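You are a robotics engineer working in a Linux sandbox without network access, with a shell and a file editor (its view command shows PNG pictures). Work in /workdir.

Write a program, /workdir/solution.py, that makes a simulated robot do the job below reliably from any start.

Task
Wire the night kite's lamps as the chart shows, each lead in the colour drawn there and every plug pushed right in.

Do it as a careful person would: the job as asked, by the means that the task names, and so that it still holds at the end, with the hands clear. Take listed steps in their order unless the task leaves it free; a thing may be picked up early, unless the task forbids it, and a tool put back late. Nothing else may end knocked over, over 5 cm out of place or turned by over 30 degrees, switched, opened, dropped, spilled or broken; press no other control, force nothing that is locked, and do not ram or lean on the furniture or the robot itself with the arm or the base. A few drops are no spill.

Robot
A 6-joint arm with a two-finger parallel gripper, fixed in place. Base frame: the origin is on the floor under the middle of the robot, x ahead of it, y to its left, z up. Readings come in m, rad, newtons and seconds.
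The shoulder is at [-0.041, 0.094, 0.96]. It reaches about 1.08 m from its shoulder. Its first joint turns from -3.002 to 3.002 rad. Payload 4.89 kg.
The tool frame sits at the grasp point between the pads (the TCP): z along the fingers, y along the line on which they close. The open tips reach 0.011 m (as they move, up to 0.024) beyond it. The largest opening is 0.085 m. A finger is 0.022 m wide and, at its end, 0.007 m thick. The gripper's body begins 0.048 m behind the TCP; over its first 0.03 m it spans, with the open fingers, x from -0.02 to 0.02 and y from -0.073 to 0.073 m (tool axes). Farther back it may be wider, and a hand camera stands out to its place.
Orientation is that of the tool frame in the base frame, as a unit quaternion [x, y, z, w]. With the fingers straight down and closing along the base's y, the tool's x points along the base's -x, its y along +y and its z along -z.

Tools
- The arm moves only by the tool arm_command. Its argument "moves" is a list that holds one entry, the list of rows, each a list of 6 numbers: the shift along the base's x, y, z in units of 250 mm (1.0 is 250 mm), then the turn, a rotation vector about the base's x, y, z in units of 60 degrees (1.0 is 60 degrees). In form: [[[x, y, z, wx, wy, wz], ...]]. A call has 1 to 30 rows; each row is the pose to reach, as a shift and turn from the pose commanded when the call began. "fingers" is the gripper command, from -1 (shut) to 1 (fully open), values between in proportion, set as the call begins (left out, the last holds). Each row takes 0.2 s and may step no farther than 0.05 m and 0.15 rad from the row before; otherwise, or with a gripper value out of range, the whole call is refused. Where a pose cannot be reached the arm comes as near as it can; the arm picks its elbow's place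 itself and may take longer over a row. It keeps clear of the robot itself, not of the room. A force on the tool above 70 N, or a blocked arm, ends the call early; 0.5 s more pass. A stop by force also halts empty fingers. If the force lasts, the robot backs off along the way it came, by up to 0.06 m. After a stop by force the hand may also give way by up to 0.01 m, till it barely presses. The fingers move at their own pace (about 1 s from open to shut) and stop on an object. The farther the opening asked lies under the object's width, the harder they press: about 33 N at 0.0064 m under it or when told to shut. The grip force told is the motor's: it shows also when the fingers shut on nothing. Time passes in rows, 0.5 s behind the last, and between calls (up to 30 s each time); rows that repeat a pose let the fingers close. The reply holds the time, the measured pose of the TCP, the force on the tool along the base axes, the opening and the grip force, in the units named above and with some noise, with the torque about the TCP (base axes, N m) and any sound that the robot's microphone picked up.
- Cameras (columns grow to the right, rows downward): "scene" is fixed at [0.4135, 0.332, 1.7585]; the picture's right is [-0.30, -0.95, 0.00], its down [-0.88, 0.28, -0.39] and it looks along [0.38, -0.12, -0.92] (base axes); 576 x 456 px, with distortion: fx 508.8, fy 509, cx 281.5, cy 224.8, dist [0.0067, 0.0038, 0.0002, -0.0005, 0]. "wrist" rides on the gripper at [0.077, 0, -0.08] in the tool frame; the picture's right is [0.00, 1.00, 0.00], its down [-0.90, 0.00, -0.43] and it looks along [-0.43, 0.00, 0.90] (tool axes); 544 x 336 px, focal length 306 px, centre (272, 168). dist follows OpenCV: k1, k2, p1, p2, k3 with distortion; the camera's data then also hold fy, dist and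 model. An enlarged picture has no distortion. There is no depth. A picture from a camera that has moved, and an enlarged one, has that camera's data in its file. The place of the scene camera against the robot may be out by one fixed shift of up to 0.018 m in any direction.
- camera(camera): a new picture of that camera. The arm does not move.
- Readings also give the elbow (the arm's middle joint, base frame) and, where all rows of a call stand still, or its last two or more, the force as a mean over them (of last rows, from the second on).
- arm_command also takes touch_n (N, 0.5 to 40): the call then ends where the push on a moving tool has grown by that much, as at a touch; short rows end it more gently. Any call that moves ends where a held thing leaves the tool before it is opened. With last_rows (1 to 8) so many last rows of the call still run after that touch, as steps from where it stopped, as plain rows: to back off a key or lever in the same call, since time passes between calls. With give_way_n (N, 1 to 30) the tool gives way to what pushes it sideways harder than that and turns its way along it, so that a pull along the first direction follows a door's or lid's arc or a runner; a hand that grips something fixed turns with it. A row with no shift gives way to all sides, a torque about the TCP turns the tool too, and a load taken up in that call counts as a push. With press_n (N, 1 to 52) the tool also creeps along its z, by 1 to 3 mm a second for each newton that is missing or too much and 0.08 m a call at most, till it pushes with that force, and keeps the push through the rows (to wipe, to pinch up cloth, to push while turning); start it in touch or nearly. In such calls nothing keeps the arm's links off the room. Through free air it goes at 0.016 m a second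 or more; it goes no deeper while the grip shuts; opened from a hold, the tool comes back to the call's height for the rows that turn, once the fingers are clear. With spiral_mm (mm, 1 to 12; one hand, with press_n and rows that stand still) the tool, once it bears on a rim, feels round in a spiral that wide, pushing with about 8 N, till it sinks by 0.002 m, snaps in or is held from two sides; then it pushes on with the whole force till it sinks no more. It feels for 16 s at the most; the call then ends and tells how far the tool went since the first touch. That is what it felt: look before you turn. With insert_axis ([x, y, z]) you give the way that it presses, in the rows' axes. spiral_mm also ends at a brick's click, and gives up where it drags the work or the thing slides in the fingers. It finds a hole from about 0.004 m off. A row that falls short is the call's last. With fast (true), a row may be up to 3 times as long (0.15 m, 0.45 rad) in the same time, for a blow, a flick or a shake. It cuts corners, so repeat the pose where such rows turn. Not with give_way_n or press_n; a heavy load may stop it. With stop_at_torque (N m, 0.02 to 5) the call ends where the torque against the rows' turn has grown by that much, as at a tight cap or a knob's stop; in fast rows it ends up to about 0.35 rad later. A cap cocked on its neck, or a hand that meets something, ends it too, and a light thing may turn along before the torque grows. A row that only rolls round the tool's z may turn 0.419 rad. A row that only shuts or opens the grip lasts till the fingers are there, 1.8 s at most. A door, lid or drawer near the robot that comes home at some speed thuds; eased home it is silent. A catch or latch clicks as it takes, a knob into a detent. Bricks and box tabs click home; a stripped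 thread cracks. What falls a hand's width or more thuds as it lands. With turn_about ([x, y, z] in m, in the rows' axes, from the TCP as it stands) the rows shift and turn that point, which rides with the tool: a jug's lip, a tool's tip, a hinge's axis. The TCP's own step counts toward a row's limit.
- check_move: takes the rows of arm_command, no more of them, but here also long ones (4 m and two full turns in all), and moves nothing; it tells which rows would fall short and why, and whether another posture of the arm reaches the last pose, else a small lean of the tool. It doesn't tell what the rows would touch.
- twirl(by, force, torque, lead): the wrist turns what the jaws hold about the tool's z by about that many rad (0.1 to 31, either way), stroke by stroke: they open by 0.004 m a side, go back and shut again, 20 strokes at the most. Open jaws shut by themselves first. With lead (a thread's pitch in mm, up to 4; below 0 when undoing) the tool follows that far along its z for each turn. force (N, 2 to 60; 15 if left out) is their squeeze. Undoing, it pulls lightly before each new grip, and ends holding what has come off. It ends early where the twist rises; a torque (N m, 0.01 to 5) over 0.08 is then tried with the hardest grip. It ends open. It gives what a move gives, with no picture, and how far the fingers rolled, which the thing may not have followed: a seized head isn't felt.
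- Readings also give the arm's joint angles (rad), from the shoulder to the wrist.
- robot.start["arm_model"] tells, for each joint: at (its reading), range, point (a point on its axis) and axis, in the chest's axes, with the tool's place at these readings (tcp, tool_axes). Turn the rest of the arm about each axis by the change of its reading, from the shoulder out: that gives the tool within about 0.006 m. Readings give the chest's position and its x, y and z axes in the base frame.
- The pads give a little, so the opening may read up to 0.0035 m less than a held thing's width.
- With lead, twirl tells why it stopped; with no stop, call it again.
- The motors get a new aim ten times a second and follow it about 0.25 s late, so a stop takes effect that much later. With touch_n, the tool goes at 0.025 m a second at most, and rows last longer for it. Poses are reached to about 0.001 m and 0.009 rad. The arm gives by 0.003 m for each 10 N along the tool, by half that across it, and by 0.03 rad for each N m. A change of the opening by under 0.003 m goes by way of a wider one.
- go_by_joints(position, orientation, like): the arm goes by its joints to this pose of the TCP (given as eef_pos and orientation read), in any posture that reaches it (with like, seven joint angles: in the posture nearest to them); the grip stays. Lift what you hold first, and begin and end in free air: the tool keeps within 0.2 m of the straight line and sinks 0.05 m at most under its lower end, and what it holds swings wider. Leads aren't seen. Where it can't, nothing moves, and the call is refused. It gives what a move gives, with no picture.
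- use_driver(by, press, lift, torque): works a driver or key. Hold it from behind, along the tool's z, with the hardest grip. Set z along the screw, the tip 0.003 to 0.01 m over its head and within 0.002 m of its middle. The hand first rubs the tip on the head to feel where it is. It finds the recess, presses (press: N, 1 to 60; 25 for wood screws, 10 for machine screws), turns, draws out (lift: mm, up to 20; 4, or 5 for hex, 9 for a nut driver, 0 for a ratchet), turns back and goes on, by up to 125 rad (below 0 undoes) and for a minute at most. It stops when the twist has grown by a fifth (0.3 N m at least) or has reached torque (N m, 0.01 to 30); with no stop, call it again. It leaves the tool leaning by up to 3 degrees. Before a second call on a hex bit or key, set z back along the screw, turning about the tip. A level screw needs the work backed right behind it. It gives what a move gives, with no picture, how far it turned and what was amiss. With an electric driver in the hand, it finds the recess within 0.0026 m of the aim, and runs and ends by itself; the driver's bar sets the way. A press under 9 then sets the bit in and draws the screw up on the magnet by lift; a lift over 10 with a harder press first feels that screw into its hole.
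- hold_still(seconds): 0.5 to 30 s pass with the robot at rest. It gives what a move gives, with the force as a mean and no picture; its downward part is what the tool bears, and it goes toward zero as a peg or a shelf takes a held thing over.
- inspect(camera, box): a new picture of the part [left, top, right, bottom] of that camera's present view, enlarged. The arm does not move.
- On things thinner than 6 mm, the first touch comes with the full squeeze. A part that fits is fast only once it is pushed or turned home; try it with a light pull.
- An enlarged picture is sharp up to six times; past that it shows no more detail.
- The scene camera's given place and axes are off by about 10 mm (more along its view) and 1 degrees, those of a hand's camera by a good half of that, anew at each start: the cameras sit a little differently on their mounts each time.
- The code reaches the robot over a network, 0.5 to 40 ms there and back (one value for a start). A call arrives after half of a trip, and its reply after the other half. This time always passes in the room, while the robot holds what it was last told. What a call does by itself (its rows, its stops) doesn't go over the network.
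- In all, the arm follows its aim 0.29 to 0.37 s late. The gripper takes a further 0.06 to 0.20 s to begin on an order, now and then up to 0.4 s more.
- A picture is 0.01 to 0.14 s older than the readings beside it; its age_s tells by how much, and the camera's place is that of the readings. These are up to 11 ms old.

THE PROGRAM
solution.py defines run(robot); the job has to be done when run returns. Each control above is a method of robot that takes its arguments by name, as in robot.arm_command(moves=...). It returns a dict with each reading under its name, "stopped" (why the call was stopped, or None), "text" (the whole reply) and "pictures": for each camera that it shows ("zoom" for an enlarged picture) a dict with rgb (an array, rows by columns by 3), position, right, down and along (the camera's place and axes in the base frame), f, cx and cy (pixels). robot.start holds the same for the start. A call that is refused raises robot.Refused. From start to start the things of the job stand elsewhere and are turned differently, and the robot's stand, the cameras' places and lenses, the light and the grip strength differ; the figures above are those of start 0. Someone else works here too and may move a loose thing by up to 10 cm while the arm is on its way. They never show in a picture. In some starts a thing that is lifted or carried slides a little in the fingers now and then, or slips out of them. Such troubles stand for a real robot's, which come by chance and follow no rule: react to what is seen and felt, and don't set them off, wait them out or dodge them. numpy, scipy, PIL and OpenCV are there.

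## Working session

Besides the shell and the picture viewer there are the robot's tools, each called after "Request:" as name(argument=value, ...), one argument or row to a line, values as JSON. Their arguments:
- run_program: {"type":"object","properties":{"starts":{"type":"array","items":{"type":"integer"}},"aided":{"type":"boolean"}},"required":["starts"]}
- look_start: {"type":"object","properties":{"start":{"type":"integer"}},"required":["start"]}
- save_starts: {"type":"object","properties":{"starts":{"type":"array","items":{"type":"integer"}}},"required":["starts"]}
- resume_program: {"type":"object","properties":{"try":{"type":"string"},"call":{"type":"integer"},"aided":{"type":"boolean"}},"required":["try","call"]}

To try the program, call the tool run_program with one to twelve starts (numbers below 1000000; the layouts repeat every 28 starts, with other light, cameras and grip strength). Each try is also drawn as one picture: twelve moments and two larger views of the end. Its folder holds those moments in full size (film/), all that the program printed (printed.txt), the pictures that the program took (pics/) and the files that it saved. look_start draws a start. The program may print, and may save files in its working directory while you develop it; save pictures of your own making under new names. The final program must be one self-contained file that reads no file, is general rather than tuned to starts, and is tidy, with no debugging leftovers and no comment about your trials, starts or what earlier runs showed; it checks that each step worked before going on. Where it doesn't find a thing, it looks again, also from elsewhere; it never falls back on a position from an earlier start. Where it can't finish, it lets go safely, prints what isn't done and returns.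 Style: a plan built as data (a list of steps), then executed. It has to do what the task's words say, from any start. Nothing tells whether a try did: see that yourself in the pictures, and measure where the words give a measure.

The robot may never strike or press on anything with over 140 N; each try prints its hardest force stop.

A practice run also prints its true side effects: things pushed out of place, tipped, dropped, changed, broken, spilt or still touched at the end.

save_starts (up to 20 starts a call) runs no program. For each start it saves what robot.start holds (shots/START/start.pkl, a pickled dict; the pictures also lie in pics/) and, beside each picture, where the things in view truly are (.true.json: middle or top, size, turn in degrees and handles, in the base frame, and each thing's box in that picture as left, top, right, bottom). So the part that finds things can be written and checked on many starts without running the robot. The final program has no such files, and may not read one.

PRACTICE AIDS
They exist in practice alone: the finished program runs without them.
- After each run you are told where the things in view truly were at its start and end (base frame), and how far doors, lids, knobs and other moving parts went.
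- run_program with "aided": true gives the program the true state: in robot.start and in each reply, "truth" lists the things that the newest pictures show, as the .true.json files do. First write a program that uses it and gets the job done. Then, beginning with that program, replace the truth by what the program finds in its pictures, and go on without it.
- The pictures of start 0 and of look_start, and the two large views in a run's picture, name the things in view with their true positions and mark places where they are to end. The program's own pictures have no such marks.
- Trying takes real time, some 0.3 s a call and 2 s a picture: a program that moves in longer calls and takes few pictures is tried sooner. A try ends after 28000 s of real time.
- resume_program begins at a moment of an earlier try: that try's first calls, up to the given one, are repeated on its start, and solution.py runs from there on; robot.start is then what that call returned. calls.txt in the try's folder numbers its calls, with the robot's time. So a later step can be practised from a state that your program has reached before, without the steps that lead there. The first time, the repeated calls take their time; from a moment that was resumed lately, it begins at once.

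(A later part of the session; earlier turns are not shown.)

```bash
cd /workdir; cat parts/60_worker* parts/70_plan*
```

```text
# ---------------------------------------------------------------- getting about and finding things

class Scout:
    """Moves the hand round what is known to be there, and looks."""

    def __init__(self, robot):
        self.robot = robot
        self.arm = Arm(robot)
        self.eyes = Eyes(robot, self.arm)
        self.world, self.held, self.least_opening, self.tried_spots = None, None, 0.0, []

    def move(self, rows, opening=None, **options):
        stopped = self.arm.follow(rows, opening, **options)
        if self.held and (self.arm.opening < self.least_opening or "left the tool" in str(stopped)):
            raise Trouble("the lead slipped in the fingers")
        if stopped:
            raise Trouble(f"the arm stopped: {stopped}")

    def travel(self, goal, opening=None, rest=2, load=NO_LOAD, **style):
        if self.world is None:
            rows = rows_along(swept(self.arm.aim, goal))
        else:
            widest = max(self.arm.opening, opening or 0)
            rows = route(self.world.obstacles(), self.arm.aim, goal, widest, load, **style)
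        self.move(rows + [goal] * rest, opening)

    def view_from_afar(self, target, distance, slants, yaw=0.0, opening=None, over_fingers=0.0):
        """Takes the camera to the first pose within reach; tells whether there was one."""
        for slant in slants:
            pose = looking_at(target, distance, yaw, np.radians(slant), over_fingers)
            if joints_for(*pose) is not None:
                self.travel(pose, opening)
                return True
        return False

    def find_kite(self):
        scene = self.robot.camera(camera="scene")["pictures"]["scene"]
        rough = find_sail(View(scene, scene["position"], camera_axes(scene)))
        around = [USUAL_TABLE_HEIGHT * UP + 0.7 * heading(angle) for angle in np.radians([20, -25, 65, 0, 45])]
        for target in ([rough.origin] if rough else []) + around:
            if self.view_from_afar(target, 0.5, range(15, 50, 5), opening=FULL_OPENING):
                rough = find_sail(self.eyes.view(self.eyes.shoot()))
                kite = rough and self.measure_kite(rough)
                if kite:
                    self.world = World(kite)
                    return
        raise Trouble("the kite was not found")

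    def measure_kite(self, rough):
        if not self.view_from_afar(rough.to_base([0, 0, 0.02]), 0.33, range(10, 40, 5), rough.yaw):
            return None
        shots = [self.eyes.shoot()]
        view = self.eyes.view(shots[0])
        self.eyes.gains = white_balance(view)
        kite = find_sockets(view, find_sail(view) or rough)
        if kite is None:
            return None
        middle = kite.to_base([-0.03, 0, 0.02])
        for distance, yaw, slant in [(0.26, 70, 25), (0.24, 0, 45), (0.26, -70, 25), (0.2, 0, 10)]:
            if self.view_from_afar(middle, distance, [slant, slant + 10], kite.yaw + np.radians(yaw)):
                shots.append(self.eyes.shoot())
        return self.eyes.calibrate(shots, kite)

    def study_chart(self):
        kite = self.world.kite
        for side, distance in [(0, 0.5), (0, 0.42), (0.15, 0.55), (-0.15, 0.55)]:
            if self.view_from_afar(kite.to_base([0.27, side, 0.17]), distance, (62, 55, 48), kite.yaw):
                chart = find_chart(self.eyes.view(self.eyes.shoot()), kite)
                leads = chart and read_chart(self.eyes.look(chart.drawn([-0.01, 0]), 0.27), chart)
                if leads:
                    self.world.chart = np.float32(chart.height_at(self.world.grid))
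                    return leads
        raise Trouble("the chart could not be read")

    def survey(self, colour, aside=0.0):
        """Looks over the whole table, notes the loose leads, and returns what may be loose plugs of one colour."""
        world, kite = self.world, self.world.kite
        if not self.view_from_afar(kite.to_base([0.06, aside, 0]), 0.62, range(5, 50, 5), kite.yaw, 0, 0.08):
            return []
        view = self.eyes.look_wide()
        world.note_table(view)
        world.note_leads([view])
        grid = kite.to_base(plane_grid(np.arange(-0.25, 0.5, 0.001), np.arange(-0.66, 0.66, 0.001), PLUG_RADIUS))
        ground = cv2.erode(np.uint8(world.table | (cv2.dilate(world.fittings, disc(3)) > 0)), disc(3))
        found = [search_plug([view], colour, blob) for blob in blobs(view, colour, grid) if ground[world.cell(blob)]]
        found = [fit_plug([view], plug, LYING_FLAT) for plug in found if plug.match > 0.4]
        for plug in found:
            plug.match -= 0.25 * world.has_lookalike(view, plug.centre)
        return distinct(found, least=0.42)

    def doubt(self, plug):
        """What speaks against a plug seen from afar: a poor fit, and earlier tries at that place."""
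        tries = sum(flat_distance(plug.centre, spot) < 0.01 for spot in self.tried_spots)
        return 100 * ramp(plug.match, 0.72, 0.45) + 45 * tries

    def search(self, colour, wanted):
        """Surveys the table from one place after another, till a wanted plug shows clearly."""
        found = []
        for aside in (0, -0.25, 0.25):
            found += filter(wanted, self.survey(colour, aside))
            if any(self.doubt(plug) < 50 for plug in found):
                break
        if not found:
            raise Trouble(f"no loose {colour} plug was found")
        return distinct(found, least=0)

    def look_from_two_sides(self, plug, span):
        views = []
        for pose in stereo_pair(self.world.obstacles(), plug, self.arm.aim, 0.025):
            self.travel(pose, 0.025)
            views.append(self.eyes.look(plug.centre, span))
        self.world.note_leads(views)
        return views

    def look_closely(self, rough, radius, wanted=lambda plug: True):
        """The loose plug of that colour near a rough place, measured from two sides."""
        self.tried_spots.append(rough.centre)
        for _ in range(3):
            views = self.look_from_two_sides(rough, min(0.08 + 1.3 * radius, 0.17))
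            found = list(filter(wanted, self.plugs_near(views, rough, radius)))
            if not found:
                raise Trouble(f"the {rough.colour} plug is not where it was expected")
            plug = min(found, key=lambda plug: flat_distance(plug.centre, rough.centre) - 0.01 * plug.axis @ rough.axis)
            as_expected = np.linalg.norm(plug.centre - rough.centre) < 0.006 and plug.axis @ rough.axis > 0.95
            if as_expected or well_seen(plug, views):
                break
            rough, radius = plug, 0.03
        return self.settled(views, plug)

    def plugs_near(self, views, rough, radius):
        world, found = self.world, []
        offsets = np.arange(-radius - 0.03, radius + 0.03, 0.001)
        grid = np.r_[rough.centre[:2], world.kite.table + PLUG_RADIUS] + plane_grid(offsets, offsets, 0)
        rises, tilts = np.arange(0, 0.06, 0.003), np.radians([0, 25, -25, -50, -75])
        for order in (views, views[::-1]):
            for blob in blobs(order[0], rough.colour, grid):
                plug = search_plug(order, rough.colour, blob, rises, tilts)
                is_new = all(np.linalg.norm(plug.centre - other.centre) > 0.01 for other in found)
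                if plug.match > 0.55 and world.may_lie(plug) and is_new:
                    found.append(fit_plug(views, plug, [FREE] * 5))
        return [plug for plug in distinct(found)
                if world.may_lie(plug) and flat_distance(plug.centre, rough.centre) < radius]

    def settled(self, views, plug):
        """A plug that seems to lie flat on the bare table is fitted again as lying so."""
        level = self.world.kite.table + PLUG_RADIUS
        on_kite = self.world.fittings[self.world.cell(plug.centre)] > 0
        if plug.centre[2] - level > 0.0015 or abs(plug.axis[2]) > 0.12 or on_kite:
            return plug
        flat = Plug(plug.colour, np.r_[plug.centre[:2], level], heading(bearing(plug.axis)))
        return fit_plug(views, flat, LYING_FLAT)

    def seat_from_here(self, socket):
        """How far the socket's plug stands proud: endless if the socket is empty, None if it can't be seen."""
        spot = self.world.kite.socket(socket)
        back = camera_place(self.arm.pose) - spot
        if np.linalg.norm(back) > 0.34 or unit(back)[2] > 0.8 or not self.eyes.has_in_view(spot):
            return None
        view = self.eyes.look(spot + 0.005 * UP, 0.07)
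        rise, clearness = foot_height(view, spot)
        if clearness > 0.2 and -0.002 < rise < PLUG_HALF - BODY_HALF:
            return rise
        return np.inf if find_ring(view, spot, 0.001) is not None else None

    def look_at_seat(self, socket):
        """The same from two sides, and from a third unless both find the plug right in."""
        spot, rises = self.world.kite.socket(socket), []
        poses = viewpoints(self.world.obstacles(), spot, 0.25, self.arm.opening, slants=(42, 55))

        def side(pose):
            return bearing(camera_place(pose) - spot)

        while True:
            rise = self.seat_from_here(socket)
            rises += [] if rise is None else [rise]
            apart = np.radians(20 if rise is None else 50)
            poses = [(cost, pose) for cost, pose in poses if abs(wrap(side(pose) - side(self.arm.aim))) > apart]
            if not poses or len(rises) == 3 or (len(rises) == 2 and max(rises) < PROUD):
                return median_low(rises) if rises else None
            self.travel(min(poses, key=lambda option: option[0] + effort(self.arm.aim, option[1]))[1])


# ---------------------------------------------------------------- handling the leads

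class Worker(Scout):
    def __init__(self, robot):
        super().__init__(robot)
        self.way_back, self.anchor, self.lying = [], None, []
        self.seat_yaws, self.landings, self.mishaps = defaultdict(list), defaultdict(list), Counter()
        self.rises, self.parked = {}, False

    def pick(self, plug, grasp):
        """Takes a last look from close by, and grasps the plug if it has stayed where it was."""
        self.travel(backed_off(grasp.pose), grasp.opening)
        view = self.eyes.look(plug.centre, 0.07)
        above = UP if abs(plug.axis[2]) < 0.75 else unit(view.position - plug.centre)
        again = fit_plug([view], plug, LYING_FLAT, above)
        shift = again.centre - plug.centre
        if again.match < 0.6 or np.linalg.norm(shift) > 0.004 or again.axis @ plug.axis < 0.98:
            raise Trouble(f"the {plug.colour} plug is not as it was seen before")
        self.grasp(shifted(grasp.pose, shift), grasp.held)

    def grasp(self, pose, held, openings=ON_PLUG):
        """Goes in from the stand-off and shuts the fingers; for a cable they first feel for the table."""
        self.rises, self.parked = {}, False
        self.arm.line_to(backed_off(pose, 0.015), 0.4)
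        self.arm.line_to(pose, 0.1, rest=1, touch_n=6)
        if np.linalg.norm(self.arm.pose[0] - pose[0]) > 0.0035:
            raise Trouble("the fingers met something on their way to a lead")
        if openings == ON_CABLE:
            self.arm.line_to(shifted(pose, -0.006 * UP), 0.015, touch_n=3)
        self.arm.set_opening(0)
        if not openings[0] < self.arm.opening < openings[1]:
            raise Trouble(f"the grasp missed: the fingers shut to {self.arm.opening * 1000:.1f} mm")
        held = held.placed(pose).in_frame(self.arm.pose)
        self.held = Plug(held.colour, held.centre * [1, 0, 1], unit(held.axis * [1, 0, 1]))
        self.least_opening, self.way_back = openings[0], [pose]

    def hoist(self):
        """Lifts the held plug till its lead hangs free."""
        start, level = self.arm.aim, self.world.kite.table + LEAD_SPAN[self.held.colour] + 0.08
        clear = raised(start, start[0][2] + 0.04)
        goal = raised((start[0], aligning(start[1][:, 2], -UP) @ start[1]), level)
        if start[0][2] < level - 0.05:
            rows = rows_along(straight(start, clear), 0.3) + rows_along(swept(clear, goal), 0.6, smooth=True)
            self.move(rows, touch_n=TUG)

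    def lay(self, rows):
        """Carries the hanging lead to the first of the rows, and lays it out along them."""
        if not rows:
            raise Trouble(f"there is no room to lay the {self.held.colour} lead down")
        self.travel(rows[0], rest=0, load=hanging_points(self.held, rows[0][1]), pace=0.8, smooth=True)
        self.move(rows[:1] * 5 + rows[1:] + rows[-1:])

    def push_down(self, socket, yaw):
        """Lowers the held plug along the socket's axis till it bears."""
        seated = self.world.seated(socket, self.held.colour)
        pose = seat_pose(self.held, seated, yaw)
        over = self.held.placed(self.arm.aim).centre[2] - seated.centre[2]
        self.arm.follow([shifted(pose, rise * UP) for rise in np.arange(over - 0.002, -0.011, -0.002)], touch_n=14)

    def push_home(self, socket, yaw):
        """Pushes the held plug into the socket under it till it snaps, feeling round for the hole if need be."""
        self.seat_yaws[socket].append(yaw)
        self.push_down(socket, yaw)
        if "snap" not in self.arm.heard:
            self.arm.follow([self.arm.aim] * 3, press_n=18, spiral_mm=8, insert_axis=[0, 0, -1])
        if "snap" not in self.arm.heard:
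            raise Trouble(f"the plug did not go into {socket}")
        self.world.plugged[socket] = self.held.colour

    def let_go(self, opening=RELEASE_OPENING):
        self.held, self.anchor = None, None
        self.arm.set_opening(opening)
        obstacles, ways = self.world.obstacles(), [backed_off(self.arm.aim, distance) for distance in (0.1, 0.08, 0.06)]
        clear = next((pose for pose in ways if np.isfinite(obstacles.cost(pose, opening))), backed_off(self.arm.aim))
        self.arm.line_to(clear, 0.3, rest=1)

    def find_trailing(self, anchor):
        """The free plug of the lead that is plugged into the anchor; it may have rolled a long way."""
        expected = self.world.trailing[anchor]

        def wanted(plug):
            return self.world.may_trail(anchor, plug) and not lies_among(plug, self.lying, 0.012)

        if self.mishaps[anchor] == 1:
            with suppress(Trouble):
                return self.look_closely(expected, 0.1, wanted)
        rough = min(self.search(expected.colour, wanted),
                    key=lambda plug: self.doubt(plug) + 50 * flat_distance(plug.centre, expected.centre))
        return self.look_closely(rough, 0.06, wanted)

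    def choose_loose_plug(self, colour):
        """The plug by which a loose lead is best picked up."""
        world = self.world
        plugs = self.search(colour, lambda plug: not lies_among(plug, world.trailing.values(), 0.04))
        self.lying, best, limit = [plug for plug in plugs if plug.match > 0.6], None, np.inf
        for plug in plugs:
            cost = self.doubt(plug) + 20 * (not world.lies_free(plug, plugs))
            if cost < limit:
                grasp, fits = choose_any_grasp(world.obstacles(plug), plug)
                cost += grasp.cost + 15 * (not fits) if grasp else 50
            if cost < limit:
                best, limit = plug, cost
        return best

    def note_taken(self, plug):
        lead = self.world.lead_of(plug)
        self.world.forget(plug.colour, lead)
        self.lying = [other for other in self.lying if not lead[self.world.cell(other.centre)]]

    def pick_cable(self, colour):
        """Picks a loose lead up by its cable."""
        world = self.world
        self.survey(colour)
        spots = [spot for spot in world.cable_spots(colour) if self.doubt(spot) == 0]
        rough, _ = choose_cable_grasp(world, spots)
        self.tried_spots.append(rough.centre)
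        self.look_from_two_sides(rough, 0.13)
        spots = [spot for spot in world.cable_spots(colour) if flat_distance(spot.centre, rough.centre) < 0.04]
        spot, grasp = choose_cable_grasp(world, spots)
        self.travel(backed_off(grasp.pose), grasp.opening)
        self.grasp(grasp.pose, grasp.held, ON_CABLE)
        self.note_taken(spot)

    def take_loose_lead(self, colour):
        """Picks up a loose lead as it must be held for plugging in; first lays it out elsewhere if need be."""
        self.mishaps[colour] += 1
        if self.mishaps[colour] % 3 == 0:
            self.pick_cable(colour)
            self.put_aside()
        for _ in range(3):
            plug = self.look_closely(self.choose_loose_plug(colour), 0.025)
            grasp, fits = choose_any_grasp(self.world.obstacles(plug), plug)
            if grasp:
                self.pick(plug, grasp)
                self.note_taken(plug)
            else:
                self.pick_cable(colour)
            if fits:
                del self.mishaps[colour]
                return
            self.put_aside()
        raise Trouble(f"the {colour} lead did not come to lie within reach")

    def put_aside(self):
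        """Lays the held lead out on a free part of the table."""
        self.hoist()
        self.lay(choose_strip(self.world, self.held, self.arm.aim))
        self.let_go(0.03)

    def grasp_standing(self, socket, rise=0.0):
        """Grasps a plug that stands in a socket, from the side it was put in from if that is still free."""
        plug = self.world.seated(socket, self.world.plugged[socket])
        plug.centre += rise * UP
        held = usual_grasp(Plug(plug.colour, np.zeros(3), heading(0)))[1]
        costs = seat_costs(self.world.obstacles(left_out=socket), held, plug)
        cost, yaw = choose_yaw({yaw: cost + 8 * self.mishaps[socket, yaw] for yaw, cost in costs.items()},
                               self.seat_yaws[socket][-1])
        if np.isinf(cost):
            raise Trouble(f"the plug in {socket} can't be grasped")
        self.mishaps[socket, yaw] += 1
        pose = seat_pose(held, plug, yaw)
        self.travel(backed_off(pose, 0.07), RELEASE_OPENING)
        try:
            self.grasp(pose, held)
        finally:
            if self.arm.opening < ON_CABLE[0]:
                self.world.note_pulled_out(socket)
        return yaw

    def draw_out(self, socket, rise=0.0):
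        """Draws a plug out of its socket again, and keeps hold of it."""
        self.grasp_standing(socket, rise)
        self.world.note_pulled_out(socket)
        self.arm.line_to(shifted(self.arm.aim, HOVER * UP), 0.05)
        self.arm.heard_pop = False

    def take_lead_back(self, anchor):
        """Takes a lead of which only one plug is in by that plug, to begin with it again."""
        self.draw_out(anchor)
        del self.mishaps[anchor]
        reach = flat_distance(self.world.grid, self.arm.aim[0]) < LEAD_SPAN[self.held.colour]
        self.world.forget(self.held.colour, reach)

    def plug_first_end(self, ends):
        """Puts the held plug into one of the sockets, laying its lead down on the way."""
        self.hoist()
        layout = choose_layout(self.world, self.held, ends, self.landings[ends])
        self.lay(layout and layout.rows)
        self.landings[ends].append(layout.trailing.centre)
        self.push_home(layout.first, layout.yaw)
        self.world.trailing[layout.first] = layout.trailing
        self.let_go()

    def plug_second_end(self, colour, anchor, socket):
        """Takes the plug that trails from the anchor's lead and puts it into the socket."""
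        world = self.world
        self.mishaps[anchor] += 1
        plug = world.trailing[anchor] = self.find_trailing(anchor)
        obstacles = world.obstacles(plug)
        grasp = choose_onward_grasp(obstacles, world, anchor, socket, plug)
        if grasp is None:
            self.mishaps[anchor] += 1
            raise Trouble(f"the {colour} lead's second plug can't be grasped")
        self.pick(plug, grasp)
        world.forget(colour, world.lead_of(plug))
        self.swing_home(obstacles, anchor, socket)

    def swing_home(self, obstacles, anchor, socket):
        """Takes the held plug round its anchor and into the socket, from a side not tried there before."""
        world, self.anchor = self.world, anchor
        costs = {yaw: cost + 10 * any(abs(yaw - tried) < 0.7 for tried in self.seat_yaws[socket])
                 for yaw, cost in seat_costs(obstacles, self.held, world.seated(socket, self.held.colour)).items()}
        _, yaw, rows = finish(obstacles, world, anchor, socket, self.arm.aim, self.held, costs)
        self.way_back = rows[::-1] + self.way_back
        self.move(rows + rows[-1:], touch_n=TUG)
        self.push_home(socket, yaw)
        world.arches.add((anchor, socket))
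        del world.trailing[anchor], self.mishaps[anchor]
        self.let_go()

    def mend(self, socket, rise):
        """Pushes a proud plug again; if that hasn't helped, a cable may lie under it, and it is put in anew."""
        self.mishaps[socket, "proud"] += 1
        anchor = self.world.other_end(socket)
        if anchor and self.mishaps[socket, "proud"] > 1:
            self.draw_out(socket, rise)
            self.swing_home(self.world.obstacles(), anchor, socket)
        else:
            self.push_down(socket, self.grasp_standing(socket, rise))
            self.let_go()

    # ------------------------------------------------------------ the steps of the plan

    def wire(self, colour, *ends):
        """Wires one lead, from whatever state it is in."""
        world = self.world
        anchor = next((end for end in ends if end in world.plugged), None)
        if anchor is None:
            self.take_loose_lead(colour)
            self.plug_first_end(ends)
        elif self.mishaps[anchor] >= 3:
            self.take_lead_back(anchor)
            self.plug_first_end(ends)
        if not self.arm.heard_pop:
            anchor, socket = sorted(ends, key=lambda end: end not in world.plugged)
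            self.plug_second_end(colour, anchor, socket)
            self.check(socket)

    def check(self, socket):
        """Makes sure that a plug is right in: mends it if it stands proud, and notes if it is gone."""
        while (rise := self.look_at_seat(socket) or 0.0) < np.inf:
            if rise < PROUD or self.mishaps[socket, "proud"] >= 3:
                self.rises[socket] = rise
                return
            self.mend(socket, rise)
        self.world.note_pulled_out(socket)

    def check_all(self):
        for socket in [socket for socket in SOCKETS if socket in self.world.plugged]:
            self.check(socket)
        self.arm.heard_pop = False

    def park(self):
        """Takes the hand well away from the kite."""
        self.view_from_afar(self.world.kite.origin, 0.55, range(10, 50, 5), self.world.kite.yaw)
        self.parked = True

    def recover(self):
        """Puts down what is in the fingers and takes the hand clear."""
        holds = self.held and self.arm.opening > ON_CABLE[0]
        try:
            if holds and self.anchor:
                self.put_back()
            elif holds:
                self.put_aside()
            elif self.anchor:
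                self.world.trailing[self.anchor].centre[:2] = self.arm.aim[0][:2]
        except Trouble:
            self.lower()
        finally:
            self.let_go(max(self.arm.opening + 0.008, RELEASE_OPENING))

    def lower(self):
        """Takes a lead that is still in the fingers straight down, till the hand is just over what is beneath."""
        if self.held and self.arm.opening > ON_CABLE[0]:
            obstacles, opening = self.world.obstacles(), self.arm.opening + 0.008
            below = (shifted(self.arm.aim, -drop * UP) for drop in np.arange(0, 0.6, 0.01))
            rows = list(takewhile(lambda pose: np.isfinite(obstacles.cost(pose, opening)), below))
            self.arm.follow(rows[:-1], touch_n=6)

    def put_back(self):
        """Takes a tethered plug back to where it was picked up."""
        nearest = np.argmin([np.linalg.norm(position - self.arm.aim[0]) for position, _ in self.way_back[:-1]])
        rows = [shifted(row, 0.004 * UP) for row in self.way_back[nearest:]]
        self.arm.follow(rows_along(straight(self.arm.aim, rows[0]), 0.2) + rows[1:])


# ---------------------------------------------------------------- the plan

ATTEMPTS_IN_A_ROW, ATTEMPTS = 3, 12


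@dataclass
class Step:
    title: str
    action: Callable
    is_done: Callable
    is_urgent: Callable = lambda: False
    attempts: int = 0


def make_plan(worker, leads):
    """The hub is filled from left to right, so that the hand can lean over the sockets that are still free."""
    world = worker.world

    def wiring(colour, *ends):
        return Step(f"the {colour} lead from {ends[0]} to {ends[1]}", lambda: worker.wire(colour, *ends),
                    is_done=lambda: all(end in world.plugged for end in ends),
                    is_urgent=lambda: any(end in world.plugged for end in ends))

    def place_in_line(lead):
        return min((abs(SOCKETS[end][0]), -SOCKETS[end][1]) for end in lead[1:])

    return [Step("the check after a plug was heard to pop", worker.check_all, lambda: not worker.arm.heard_pop,
                 is_urgent=lambda: True),
            *[wiring(*lead) for lead in sorted(leads, key=place_in_line)],
            Step("the check that every plug is right in", worker.check_all,
                 lambda: worker.rises.keys() >= world.plugged.keys()),
            Step("taking the hand clear", worker.park, lambda: worker.parked)]


def attempt(title, action):
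    try:
        action()
    except Exception as trouble:
        print(f"Trouble with {title}: {trouble}")
        return False
    return True


def execute(plan, worker):
    """Takes the first open step, urgent ones before others; one that keeps failing waits for the others."""
    while open_steps := [step for step in plan if not step.is_done() and step.attempts < ATTEMPTS]:
        step = min(open_steps, key=lambda step: (not step.is_urgent(), step.attempts // ATTEMPTS_IN_A_ROW))
        step.attempts += 1
        if not attempt(step.title, step.action):
            attempt("putting things down", worker.recover)


def run(robot):
    worker = Worker(robot)
    try:
        worker.find_kite()
        plan = make_plan(worker, worker.study_chart())
    except Trouble as trouble:
        print(f"No lead is wired: {trouble}")
        return
    execute(plan, worker)
    undone = [step.title for step in plan if not step.is_done()]
    undone += [f"the plug in {socket} stands {rise * 1000:.1f} mm proud"
               for socket, rise in worker.rises.items() if rise > PROUD]
    print("Not done: " + "; ".join(undone) if undone else "All leads are wired as the chart shows.")
```

Request:
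run_program(
  starts=[84,85,86,87,88,89,90,91,92,93,94,95],
  aided=true,
)

```text
start 84: the program ran to its end; ended at 1131 s after 416 calls; force stops 0; side effects: none; picture: runs/028_start84/film.png
truly, at the start (base frame, m): red lead middle [0.894, 0.061, 0.742]; red plug middle [0.875, 0.13, 0.746], turned 138.0 degrees; red plug middle [0.917, 0.129, 0.746], turned 75.0 degrees; yellow lead middle [0.754, 0.607, 0.742]; yellow plug middle [0.769, 0.544, 0.746], turned 19.0 degrees; yellow plug middle [0.81, 0.551, 0.746], turned -178.0 degrees; white lead middle [0.739, -0.027, 0.742]; white plug middle [0.686, 0.032, 0.746], turned -169.0 degrees; white plug middle [0.724, 0.05, 0.746], turned 67.0 degrees; white lead middle [0.858, 0.628, 0.742]; white plug middle [0.883, 0.553, 0.746], turned 73.0 degrees; white plug middle [0.918, 0.576, 0.746], turned -162.0 degrees; green lead middle [0.819, 0.006, 0.742]; green plug middle [0.81, 0.072, 0.746], turned 150.0 degrees; green plug middle [0.851, 0.064, 0.746], turned 14.0 degrees; green lead middle [0.745, 0.717, 0.742]
truly, at the end (base frame, m): red lead middle [0.749, 0.361, 0.834]; red plug middle [0.781, 0.378, 0.775], turned 10.0 degrees; red plug middle [0.701, 0.33, 0.775], turned -39.0 degrees; yellow lead middle [0.817, 0.336, 0.792]; yellow plug middle [0.869, 0.341, 0.775], turned -107.0 degrees; yellow plug middle [0.781, 0.282, 0.775], turned -55.0 degrees; white lead middle [0.751, 0.383, 0.791]; white plug middle [0.724, 0.404, 0.775], turned -4.0 degrees; white plug middle [0.781, 0.346, 0.775], turned 69.0 degrees; white lead middle [0.758, 0.303, 0.8]; white plug middle [0.781, 0.314, 0.775], turned -51.0 degrees; white plug middle [0.724, 0.256, 0.775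], turned -159.0 degrees; green lead middle [0.735, 0.476, 0.822]; green plug middle [0.724, 0.456, 0.775], turned -19.0 degrees; green plug middle [0.695, 0.502, 0.775], turned -86.0 degrees; green lead middle [0.697, 0.194, 0.823]
Trouble with the white lead from A to left IN: the plug did not go into left IN
All leads are wired as the chart shows.

start 85: the program ran to its end; ended at 1037 s after 405 calls; force stops 0; side effects: none; picture: runs/028_start85/film.png
truly, at the start (base frame, m): red lead middle [0.612, 0.109, 0.742]; red plug middle [0.59, 0.177, 0.746], turned 141.0 degrees; red plug middle [0.632, 0.178, 0.746], turned 77.0 degrees; yellow lead middle [0.473, 0.793, 0.742]; yellow plug middle [0.485, 0.717, 0.746], turned 40.0 degrees; yellow plug middle [0.523, 0.735, 0.746], turned -174.0 degrees; white lead middle [0.493, -0.056, 0.742]; white plug middle [0.481, 0.022, 0.746], turned 157.0 degrees; white plug middle [0.523, 0.017, 0.746], turned 33.0 degrees; white lead middle [0.719, 0.746, 0.742]; white plug middle [0.732, 0.668, 0.746], turned 65.0 degrees; white plug middle [0.77, 0.686, 0.746], turned -170.0 degrees; green lead middle [0.567, -0.023, 0.742]; green plug middle [0.561, 0.044, 0.746], turned 147.0 degrees; green plug middle [0.601, 0.034, 0.746], turned 11.0 degrees; green lead middle [0.594, 0.738, 0.742]
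truly, at the end (base frame, m): red lead middle [0.546, 0.425, 0.825]; red plug middle [0.581, 0.428, 0.775], turned 40.0 degrees; red plug middle [0.501, 0.38, 0.775], turned -42.0 degrees; yellow lead middle [0.635, 0.345, 0.789]; yellow plug middle [0.669, 0.391, 0.775], turned 81.0 degrees; yellow plug middle [0.581, 0.332, 0.775], turned -38.0 degrees; white lead middle [0.583, 0.446, 0.802]; white plug middle [0.581, 0.396, 0.775], turned 67.0 degrees; white plug middle [0.524, 0.455, 0.775], turned -101.0 degrees; white lead middle [0.546, 0.371, 0.827]; white plug middle [0.524, 0.306, 0.775], turned -113.0 degrees; white plug middle [0.581, 0.364, 0.775], turned -110.0 degrees; green lead middle [0.539, 0.535, 0.82]; green plug middle [0.524, 0.506, 0.775], turned -19.0 degrees; green plug middle [0.496, 0.553, 0.776], turned 0.0 degrees; green lead middle [0.533, 0.235, 0.821]
All leads are wired as the chart shows.

start 86: the program ran to its end; ended at 1053 s after 403 calls; force stops 0; side effects: none; picture: runs/028_start86/film.png
truly, at the start (base frame, m): red lead middle [0.788, 0.024, 0.742]; red plug middle [0.746, 0.082, 0.746], turned 158.0 degrees; red plug middle [0.786, 0.096, 0.746], turned 109.0 degrees; yellow lead middle [0.63, 0.607, 0.742]; yellow plug middle [0.582, 0.552, 0.746], turned -22.0 degrees; yellow plug middle [0.617, 0.53, 0.746], turned 138.0 degrees; white lead middle [0.537, -0.056, 0.742]; white plug middle [0.522, 0.021, 0.746], turned 161.0 degrees; white plug middle [0.563, 0.018, 0.746], turned 37.0 degrees; white lead middle [0.788, 0.645, 0.742]; white plug middle [0.781, 0.567, 0.746], turned 50.0 degrees; white plug middle [0.822, 0.574, 0.746], turned 175.0 degrees; green lead middle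 [0.664, -0.079, 0.742]; green plug middle [0.658, -0.013, 0.746], turned 147.0 degrees; green plug middle [0.699, -0.022, 0.746], turned 11.0 degrees; green lead middle [0.714, 0.682, 0.742]
truly, at the end (base frame, m): red lead middle [0.597, 0.373, 0.828]; red plug middle [0.631, 0.378, 0.775], turned 30.0 degrees; red plug middle [0.551, 0.33, 0.775], turned -37.0 degrees; yellow lead middle [0.656, 0.332, 0.818]; yellow plug middle [0.631, 0.282, 0.775], turned -102.0 degrees; yellow plug middle [0.719, 0.342, 0.776], turned 95.0 degrees; white lead middle [0.633, 0.395, 0.805]; white plug middle [0.631, 0.346, 0.775], turned 68.0 degrees; white plug middle [0.574, 0.404, 0.775], turned -106.0 degrees; white lead middle [0.591, 0.324, 0.819]; white plug middle [0.574, 0.256, 0.775], turned -110.0 degrees; white plug middle [0.631, 0.314, 0.775], turned -104.0 degrees; green lead middle [0.589, 0.486, 0.815]; green plug middle [0.574, 0.456, 0.775], turned -21.0 degrees; green plug middle [0.545, 0.502, 0.775], turned -20.0 degrees; green lead middle [0.578, 0.174, 0.794]
All leads are wired as the chart shows.

start 87: the program ran to its end; ended at 1115 s after 427 calls; force stops 0; side effects: none; picture: runs/028_start87/film.png
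truly, at the start (base frame, m): red lead middle [0.761, 0.08, 0.742]; red plug middle [0.718, 0.138, 0.746], turned 160.0 degrees; red plug middle [0.757, 0.152, 0.746], turned 110.0 degrees; yellow lead middle [0.732, 0.615, 0.742]; yellow plug middle [0.675, 0.563, 0.746], turned -17.0 degrees; yellow plug middle [0.711, 0.541, 0.746], turned 129.0 degrees; white lead middle [0.546, -0.072, 0.742]; white plug middle [0.554, 0.006, 0.746], turned 144.0 degrees; white plug middle [0.593, -0.009, 0.746], turned 20.0 degrees; white lead middle [0.794, 0.687, 0.742]; white plug middle [0.787, 0.608, 0.746], turned 50.0 degrees; white plug middle [0.829, 0.616, 0.746], turned 175.0 degrees; green lead middle [0.706, -0.017, 0.742]; green plug middle [0.662, 0.033, 0.746], turned -177.0 degrees; green plug middle [0.701, 0.05, 0.746], turned 47.0 degrees; green lead middle [0.689, 0.744, 0.742]
truly, at the end (base frame, m): red lead middle [0.648, 0.368, 0.831]; red plug middle [0.681, 0.378, 0.775], turned 19.0 degrees; red plug middle [0.601, 0.33, 0.775], turned -41.0 degrees; yellow lead middle [0.738, 0.291, 0.797]; yellow plug middle [0.769, 0.341, 0.775], turned 95.0 degrees; yellow plug middle [0.681, 0.282, 0.775], turned -45.0 degrees; white lead middle [0.684, 0.396, 0.808]; white plug middle [0.681, 0.346, 0.775], turned 71.0 degrees; white plug middle [0.624, 0.404, 0.775], turned -96.0 degrees; white lead middle [0.647, 0.317, 0.815]; white plug middle [0.624, 0.256, 0.775], turned 153.0 degrees; white plug middle [0.681, 0.314, 0.775], turned -115.0 degrees; green lead middle [0.595, 0.467, 0.821]; green plug middle [0.595, 0.502, 0.775], turned 179.0 degrees; green plug middle [0.624, 0.456, 0.775], turned -1.0 degrees; green lead middle [0.631, 0.174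, 0.796]
Trouble with the green lead from left OUT to left tip IN: the green lead's second plug can't be grasped
Trouble with the green lead from left OUT to left tip IN: the green lead's second plug can't be grasped
All leads are wired as the chart shows.

start 88: the program ran to its end; ended at 885 s after 350 calls; force stops 0; side effects: none; picture: runs/028_start88/film.png
truly, at the start (base frame, m): red lead middle [0.85, -0.195, 0.742]; red plug middle [0.8, -0.143, 0.746], turned -161.0 degrees; red plug middle [0.838, -0.125, 0.746], turned 54.0 degrees; yellow lead middle [0.64, 0.591, 0.742]; yellow plug middle [0.618, 0.518, 0.746], turned 14.0 degrees; yellow plug middle [0.66, 0.518, 0.746], turned 160.0 degrees; white lead middle [0.641, -0.092, 0.742]; white plug middle [0.604, -0.021, 0.746], turned 180.0 degrees; white plug middle [0.646, -0.014, 0.746], turned 161.0 degrees; white lead middle [0.823, 0.506, 0.742]; white plug middle [0.833, 0.428, 0.746], turned 75.0 degrees; white plug middle [0.872, 0.444, 0.746], turned -174.0 degrees; green lead middle [0.774, -0.116, 0.742]; green plug middle [0.756, -0.054, 0.746], turned 172.0 degrees; green plug middle [0.798, -0.051, 0.746], turned 18.0 degrees; green lead middle [0.854, 0.579, 0.742]
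truly, at the end (base frame, m): red lead middle [0.692, 0.274, 0.793]; red plug middle [0.731, 0.278, 0.775], turned 53.0 degrees; red plug middle [0.651, 0.23, 0.775], turned -44.0 degrees; yellow lead middle [0.788, 0.195, 0.792]; yellow plug middle [0.819, 0.241, 0.775], turned 96.0 degrees; yellow plug middle [0.731, 0.182, 0.775], turned -40.0 degrees; white lead middle [0.699, 0.292, 0.792]; white plug middle [0.674, 0.304, 0.775], turned -36.0 degrees; white plug middle [0.731, 0.246, 0.775], turned 68.0 degrees; white lead middle [0.704, 0.221, 0.817]; white plug middle [0.731, 0.214, 0.775], turned -107.0 degrees; white plug middle [0.674, 0.156, 0.775], turned -83.0 degrees; green lead middle [0.681, 0.369, 0.825]; green plug middle [0.674, 0.356, 0.775], turned -22.0 degrees; green plug middle [0.645, 0.402, 0.775], turned -92.0 degrees; green lead middle [0.683, 0.087, 0.825]
All leads are wired as the chart shows.

start 89: the program ran to its end; ended at 952 s after 361 calls; force stops 0; side effects: none; picture: runs/028_start89/film.png
truly, at the start (base frame, m): red lead middle [0.746, -0.224, 0.742]; red plug middle [0.721, -0.156, 0.746], turned 171.0 degrees; red plug middle [0.763, -0.154, 0.746], turned 80.0 degrees; yellow lead middle [0.598, 0.487, 0.742]; yellow plug middle [0.575, 0.414, 0.746], turned 13.0 degrees; yellow plug middle [0.617, 0.413, 0.746], turned 159.0 degrees; white lead middle [0.579, -0.17, 0.742]; white plug middle [0.525, -0.112, 0.746], turned -168.0 degrees; white plug middle [0.563, -0.092, 0.746], turned 68.0 degrees; white lead middle [0.873, 0.525, 0.742]; white plug middle [0.829, 0.459, 0.746], turned 21.0 degrees; white plug middle [0.868, 0.446, 0.746], turned 146.0 degrees; green lead middle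 [0.703, -0.118, 0.742]; green plug middle [0.699, -0.052, 0.746], turned 155.0 degrees; green plug middle [0.74, -0.061, 0.746], turned 5.0 degrees; green lead middle [0.729, 0.497, 0.742]
truly, at the end (base frame, m): red lead middle [0.602, 0.2, 0.796]; red plug middle [0.551, 0.18, 0.775], turned 13.0 degrees; red plug middle [0.631, 0.228, 0.775], turned 19.0 degrees; yellow lead middle [0.656, 0.183, 0.817]; yellow plug middle [0.631, 0.132, 0.775], turned -118.0 degrees; yellow plug middle [0.719, 0.191, 0.775], turned 91.0 degrees; white lead middle [0.599, 0.22, 0.787]; white plug middle [0.574, 0.254, 0.775], turned -20.0 degrees; white plug middle [0.631, 0.196, 0.775], turned 70.0 degrees; white lead middle [0.593, 0.17, 0.816]; white plug middle [0.574, 0.106, 0.775], turned 175.0 degrees; white plug middle [0.631, 0.164, 0.775], turned -104.0 degrees; green lead middle [0.585, 0.326, 0.817]; green plug middle [0.574, 0.306, 0.775], turned -21.0 degrees; green plug middle [0.545, 0.352, 0.775], turned -126.0 degrees; green lead middle [0.583, 0.033, 0.826]
All leads are wired as the chart shows.

start 90: the program ran to its end; ended at 957 s after 371 calls; force stops 0; side effects: none; picture: runs/028_start90/film.png
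truly, at the start (base frame, m): red lead middle [0.948, -0.071, 0.742]; red plug middle [0.908, -0.012, 0.746], turned 157.0 degrees; red plug middle [0.948, 0.001, 0.746], turned 107.0 degrees; yellow lead middle [0.575, 0.606, 0.742]; yellow plug middle [0.595, 0.532, 0.746], turned 46.0 degrees; yellow plug middle [0.631, 0.554, 0.746], turned -168.0 degrees; white lead middle [0.73, -0.019, 0.742]; white plug middle [0.683, 0.044, 0.746], turned -173.0 degrees; white plug middle [0.722, 0.059, 0.746], turned 61.0 degrees; white lead middle [0.798, 0.675, 0.742]; white plug middle [0.795, 0.596, 0.746], turned 50.0 degrees; white plug middle [0.836, 0.606, 0.746], turned 179.0 degrees; green lead middle [0.784, 0.015, 0.742]; green plug middle [0.785, 0.081, 0.746], turned 140.0 degrees; green plug middle [0.825, 0.067, 0.746], turned 5.0 degrees; green lead middle [0.762, 0.555, 0.742]
truly, at the end (base frame, m): red lead middle [0.643, 0.324, 0.829]; red plug middle [0.681, 0.328, 0.775], turned 51.0 degrees; red plug middle [0.6, 0.28, 0.776], turned -27.0 degrees; yellow lead middle [0.703, 0.261, 0.808]; yellow plug middle [0.681, 0.232, 0.775], turned -120.0 degrees; yellow plug middle [0.769, 0.291, 0.775], turned 91.0 degrees; white lead middle [0.682, 0.343, 0.801]; white plug middle [0.681, 0.295, 0.775], turned 67.0 degrees; white plug middle [0.624, 0.354, 0.775], turned -109.0 degrees; white lead middle [0.651, 0.269, 0.805]; white plug middle [0.681, 0.264, 0.775], turned -95.0 degrees; white plug middle [0.624, 0.205, 0.776], turned -69.0 degrees; green lead middle [0.636, 0.426, 0.823]; green plug middle [0.624, 0.406, 0.775], turned -22.0 degrees; green plug middle [0.596, 0.452, 0.775], turned -93.0 degrees; green lead middle [0.636, 0.127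, 0.824]
All leads are wired as the chart shows.

start 91: the program ran to its end; ended at 1097 s after 430 calls; force stops 0; side effects: none; picture: runs/028_start91/film.png
truly, at the start (base frame, m): red lead middle [0.739, -0.058, 0.742]; red plug middle [0.711, 0.009, 0.746], turned 146.0 degrees; red plug middle [0.752, 0.013, 0.746], turned 82.0 degrees; yellow lead middle [0.651, 0.614, 0.744]; yellow plug middle [0.596, 0.561, 0.746], turned -30.0 degrees; yellow plug middle [0.632, 0.541, 0.746], turned -31.0 degrees; white lead middle [0.684, -0.175, 0.742]; white plug middle [0.634, -0.114, 0.746], turned -172.0 degrees; white plug middle [0.673, -0.097, 0.746], turned 64.0 degrees; white lead middle [0.706, 0.51, 0.742]; white plug middle [0.706, 0.431, 0.746], turned 78.0 degrees; white plug middle [0.747, 0.442, 0.746], turned 174.0 degrees; green lead middle [0.824, -0.161, 0.742]; green plug middle [0.771, -0.121, 0.746], turned -165.0 degrees; green plug middle [0.805, -0.097, 0.746], turned 60.0 degrees; green lead middle [0.699, 0.637, 0.743]
truly, at the end (base frame, m): red lead middle [0.703, 0.24, 0.797]; red plug middle [0.651, 0.23, 0.775], turned -59.0 degrees; yellow lead middle [0.756, 0.233, 0.816]; yellow plug middle [0.731, 0.182, 0.775], turned -118.0 degrees; yellow plug middle [0.819, 0.242, 0.776], turned 83.0 degrees; white lead middle [0.704, 0.269, 0.793]; white plug middle [0.674, 0.304, 0.775], turned -39.0 degrees; white plug middle [0.731, 0.246, 0.775], turned 69.0 degrees; white lead middle [0.706, 0.222, 0.816]; white plug middle [0.731, 0.214, 0.775], turned -101.0 degrees; white plug middle [0.674, 0.156, 0.775], turned -83.0 degrees; green lead middle [0.687, 0.381, 0.813]; green plug middle [0.674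, 0.356, 0.775], turned -4.0 degrees; green plug middle [0.645, 0.402, 0.775], turned -125.0 degrees; green lead middle [0.658, 0.085, 0.83]; green plug middle [0.645, 0.058, 0.775], turned 149.0 degrees
Trouble with the green lead from right OUT to right tip IN: the green plug is not as it was seen before
Trouble with the green lead from right OUT to right tip IN: the green lead's second plug can't be grasped
Trouble with the green lead from right OUT to right tip IN: the green lead's second plug can't be grasped
All leads are wired as the chart shows.

start 92: the program ran to its end; ended at 1188 s after 525 calls; force stops 0; side effects: none; picture: runs/028_start92/film.png
truly, at the start (base frame, m): red lead middle [0.591, -0.126, 0.742]; red plug middle [0.58, -0.055, 0.746], turned 132.0 degrees; red plug middle [0.621, -0.061, 0.746], turned 82.0 degrees; yellow lead middle [0.46, 0.53, 0.742]; yellow plug middle [0.441, 0.456, 0.746], turned 17.0 degrees; yellow plug middle [0.483, 0.457, 0.746], turned 163.0 degrees; white lead middle [0.52, -0.19, 0.742]; white plug middle [0.488, -0.118, 0.746], turned 174.0 degrees; white plug middle [0.529, -0.112, 0.746], turned 50.0 degrees; white lead middle [0.753, 0.528, 0.742]; white plug middle [0.735, 0.451, 0.746], turned 42.0 degrees; white plug middle [0.777, 0.453, 0.746], turned 167.0 degrees; green lead middle [0.688, -0.126, 0.742]; green plug middle [0.661, -0.065, 0.746], turned 166.0 degrees; green plug middle [0.703, -0.061, 0.746], turned 30.0 degrees; green lead middle [0.559, 0.548, 0.742]
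truly, at the end (base frame, m): red lead middle [0.552, 0.191, 0.804]; red plug middle [0.501, 0.18, 0.775], turned -22.0 degrees; red plug middle [0.581, 0.228, 0.775], turned 49.0 degrees; yellow lead middle [0.606, 0.187, 0.816]; yellow plug middle [0.581, 0.132, 0.775], turned -111.0 degrees; yellow plug middle [0.669, 0.191, 0.775], turned 48.0 degrees; white lead middle [0.543, 0.212, 0.797]; white plug middle [0.524, 0.254, 0.775], turned -39.0 degrees; white plug middle [0.581, 0.197, 0.775], turned 65.0 degrees; white lead middle [0.554, 0.169, 0.811]; white plug middle [0.581, 0.164, 0.775], turned -98.0 degrees; white plug middle [0.524, 0.106, 0.775], turned -105.0 degrees; green lead middle [0.531, 0.328, 0.824]; green plug middle [0.523, 0.306, 0.776], turned -22.0 degrees; green plug middle [0.495, 0.353, 0.775], turned -117.0 degrees; green lead middle [0.534, 0.032, 0.821]
All leads are wired as the chart shows.

start 93: the program ran to its end; ended at 985 s after 368 calls; force stops 0; side effects: none; picture: runs/028_start93/film.png
truly, at the start (base frame, m): red lead middle [0.67, -0.015, 0.744]; red plug middle [0.616, 0.034, 0.746], turned 33.0 degrees; red plug middle [0.655, 0.055, 0.747], turned 12.0 degrees; yellow lead middle [0.527, 0.686, 0.742]; yellow plug middle [0.505, 0.612, 0.746], turned 15.0 degrees; yellow plug middle [0.547, 0.612, 0.746], turned 161.0 degrees; white lead middle [0.518, -0.072, 0.742]; white plug middle [0.505, 0.006, 0.746], turned 159.0 degrees; white plug middle [0.547, 0.001, 0.746], turned 35.0 degrees; white lead middle [0.83, 0.616, 0.742]; white plug middle [0.769, 0.566, 0.746], turned 4.0 degrees; white plug middle [0.803, 0.542, 0.746], turned 129.0 degrees; green lead middle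 [0.693, 0.011, 0.742]; green plug middle [0.706, 0.077, 0.746], turned 119.0 degrees; green plug middle [0.742, 0.056, 0.746], turned -1.0 degrees; green lead middle [0.7, 0.654, 0.742]
truly, at the end (base frame, m): red lead middle [0.598, 0.284, 0.803]; red plug middle [0.551, 0.28, 0.775], turned -122.0 degrees; red plug middle [0.631, 0.328, 0.775], turned 59.0 degrees; yellow lead middle [0.668, 0.294, 0.806]; yellow plug middle [0.719, 0.291, 0.775], turned -94.0 degrees; yellow plug middle [0.631, 0.232, 0.775], turned -49.0 degrees; white lead middle [0.605, 0.319, 0.794]; white plug middle [0.574, 0.354, 0.775], turned -42.0 degrees; white plug middle [0.631, 0.296, 0.775], turned 69.0 degrees; white lead middle [0.605, 0.268, 0.813]; white plug middle [0.631, 0.264, 0.775], turned -88.0 degrees; white plug middle [0.574, 0.206, 0.775], turned -119.0 degrees; green lead middle [0.584, 0.425, 0.825]; green plug middle [0.574, 0.406, 0.775], turned -21.0 degrees; green plug middle [0.545, 0.452, 0.775], turned -91.0 degrees; green lead middle [0.544, 0.139, 0.822]
All leads are wired as the chart shows.

start 94: the program ran to its end; ended at 844 s after 333 calls; force stops 0; side effects: none; picture: runs/028_start94/film.png
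truly, at the start (base frame, m): red lead middle [0.833, -0.02, 0.742]; red plug middle [0.792, 0.039, 0.746], turned 158.0 degrees; red plug middle [0.832, 0.052, 0.746], turned 108.0 degrees; yellow lead middle [0.635, 0.556, 0.742]; yellow plug middle [0.601, 0.488, 0.746], turned 4.0 degrees; yellow plug middle [0.642, 0.48, 0.746], turned 150.0 degrees; white lead middle [0.581, -0.199, 0.742]; white plug middle [0.602, -0.123, 0.746], turned 133.0 degrees; white plug middle [0.638, -0.145, 0.746], turned 9.0 degrees; white lead middle [0.748, 0.501, 0.742]; white plug middle [0.702, 0.436, 0.746], turned 17.0 degrees; white plug middle [0.741, 0.422, 0.746], turned 145.0 degrees; green lead middle [0.626, -0.049, 0.742]; green plug middle [0.631, 0.018, 0.746], turned 138.0 degrees; green plug middle [0.67, 0.002, 0.746], turned 2.0 degrees; green lead middle [0.804, 0.482, 0.742]
truly, at the end (base frame, m): red lead middle [0.647, 0.23, 0.794]; red plug middle [0.601, 0.23, 0.775], turned 78.0 degrees; red plug middle [0.681, 0.278, 0.775], turned -120.0 degrees; yellow lead middle [0.74, 0.191, 0.795]; yellow plug middle [0.769, 0.241, 0.775], turned 90.0 degrees; yellow plug middle [0.681, 0.182, 0.775], turned -53.0 degrees; white lead middle [0.686, 0.294, 0.808]; white plug middle [0.681, 0.246, 0.775], turned 69.0 degrees; white plug middle [0.624, 0.304, 0.775], turned -88.0 degrees; white lead middle [0.658, 0.212, 0.8]; white plug middle [0.681, 0.214, 0.775], turned -119.0 degrees; white plug middle [0.624, 0.156, 0.775], turned -106.0 degrees; green lead middle [0.604, 0.374, 0.831]; green plug middle [0.595, 0.402, 0.775], turned 55.0 degrees; green plug middle [0.624, 0.356, 0.775], turned -20.0 degrees; green lead middle [0.632, 0.085, 0.826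]
All leads are wired as the chart shows.

start 95: the program ran to its end; ended at 894 s after 347 calls; force stops 0; side effects: none; picture: runs/028_start95/film.png
truly, at the start (base frame, m): red lead middle [0.764, -0.126, 0.742]; red plug middle [0.767, -0.054, 0.746], turned 120.0 degrees; red plug middle [0.807, -0.068, 0.746], turned 70.0 degrees; yellow lead middle [0.568, 0.624, 0.742]; yellow plug middle [0.519, 0.565, 0.746], turned -8.0 degrees; yellow plug middle [0.558, 0.549, 0.746], turned 138.0 degrees; white lead middle [0.621, -0.076, 0.742]; white plug middle [0.574, -0.016, 0.746], turned -161.0 degrees; white plug middle [0.611, 0.005, 0.746], turned 48.0 degrees; white lead middle [0.685, 0.496, 0.742]; white plug middle [0.685, 0.418, 0.746], turned 52.0 degrees; white plug middle [0.725, 0.428, 0.746], turned -180.0 degrees; green lead middle [0.695, -0.177, 0.742]; green plug middle [0.652, -0.127, 0.746], turned -165.0 degrees; green plug middle [0.69, -0.111, 0.746], turned 45.0 degrees; green lead middle [0.724, 0.622, 0.742]
truly, at the end (base frame, m): red lead middle [0.594, 0.275, 0.828]; red plug middle [0.631, 0.278, 0.775], turned 49.0 degrees; red plug middle [0.551, 0.23, 0.775], turned -28.0 degrees; yellow lead middle [0.689, 0.194, 0.792]; yellow plug middle [0.719, 0.241, 0.775], turned 83.0 degrees; yellow plug middle [0.631, 0.182, 0.775], turned -59.0 degrees; white lead middle [0.603, 0.288, 0.791]; white plug middle [0.574, 0.305, 0.775], turned -54.0 degrees; white plug middle [0.631, 0.246, 0.775], turned 70.0 degrees; white lead middle [0.607, 0.219, 0.811]; white plug middle [0.631, 0.214, 0.775], turned -111.0 degrees; white plug middle [0.574, 0.156, 0.775], turned -96.0 degrees; green lead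 middle [0.546, 0.373, 0.828]; green plug middle [0.545, 0.402, 0.775], turned 112.0 degrees; green plug middle [0.574, 0.356, 0.775], turned -10.0 degrees; green lead middle [0.551, 0.096, 0.819]
All leads are wired as the chart shows.
```

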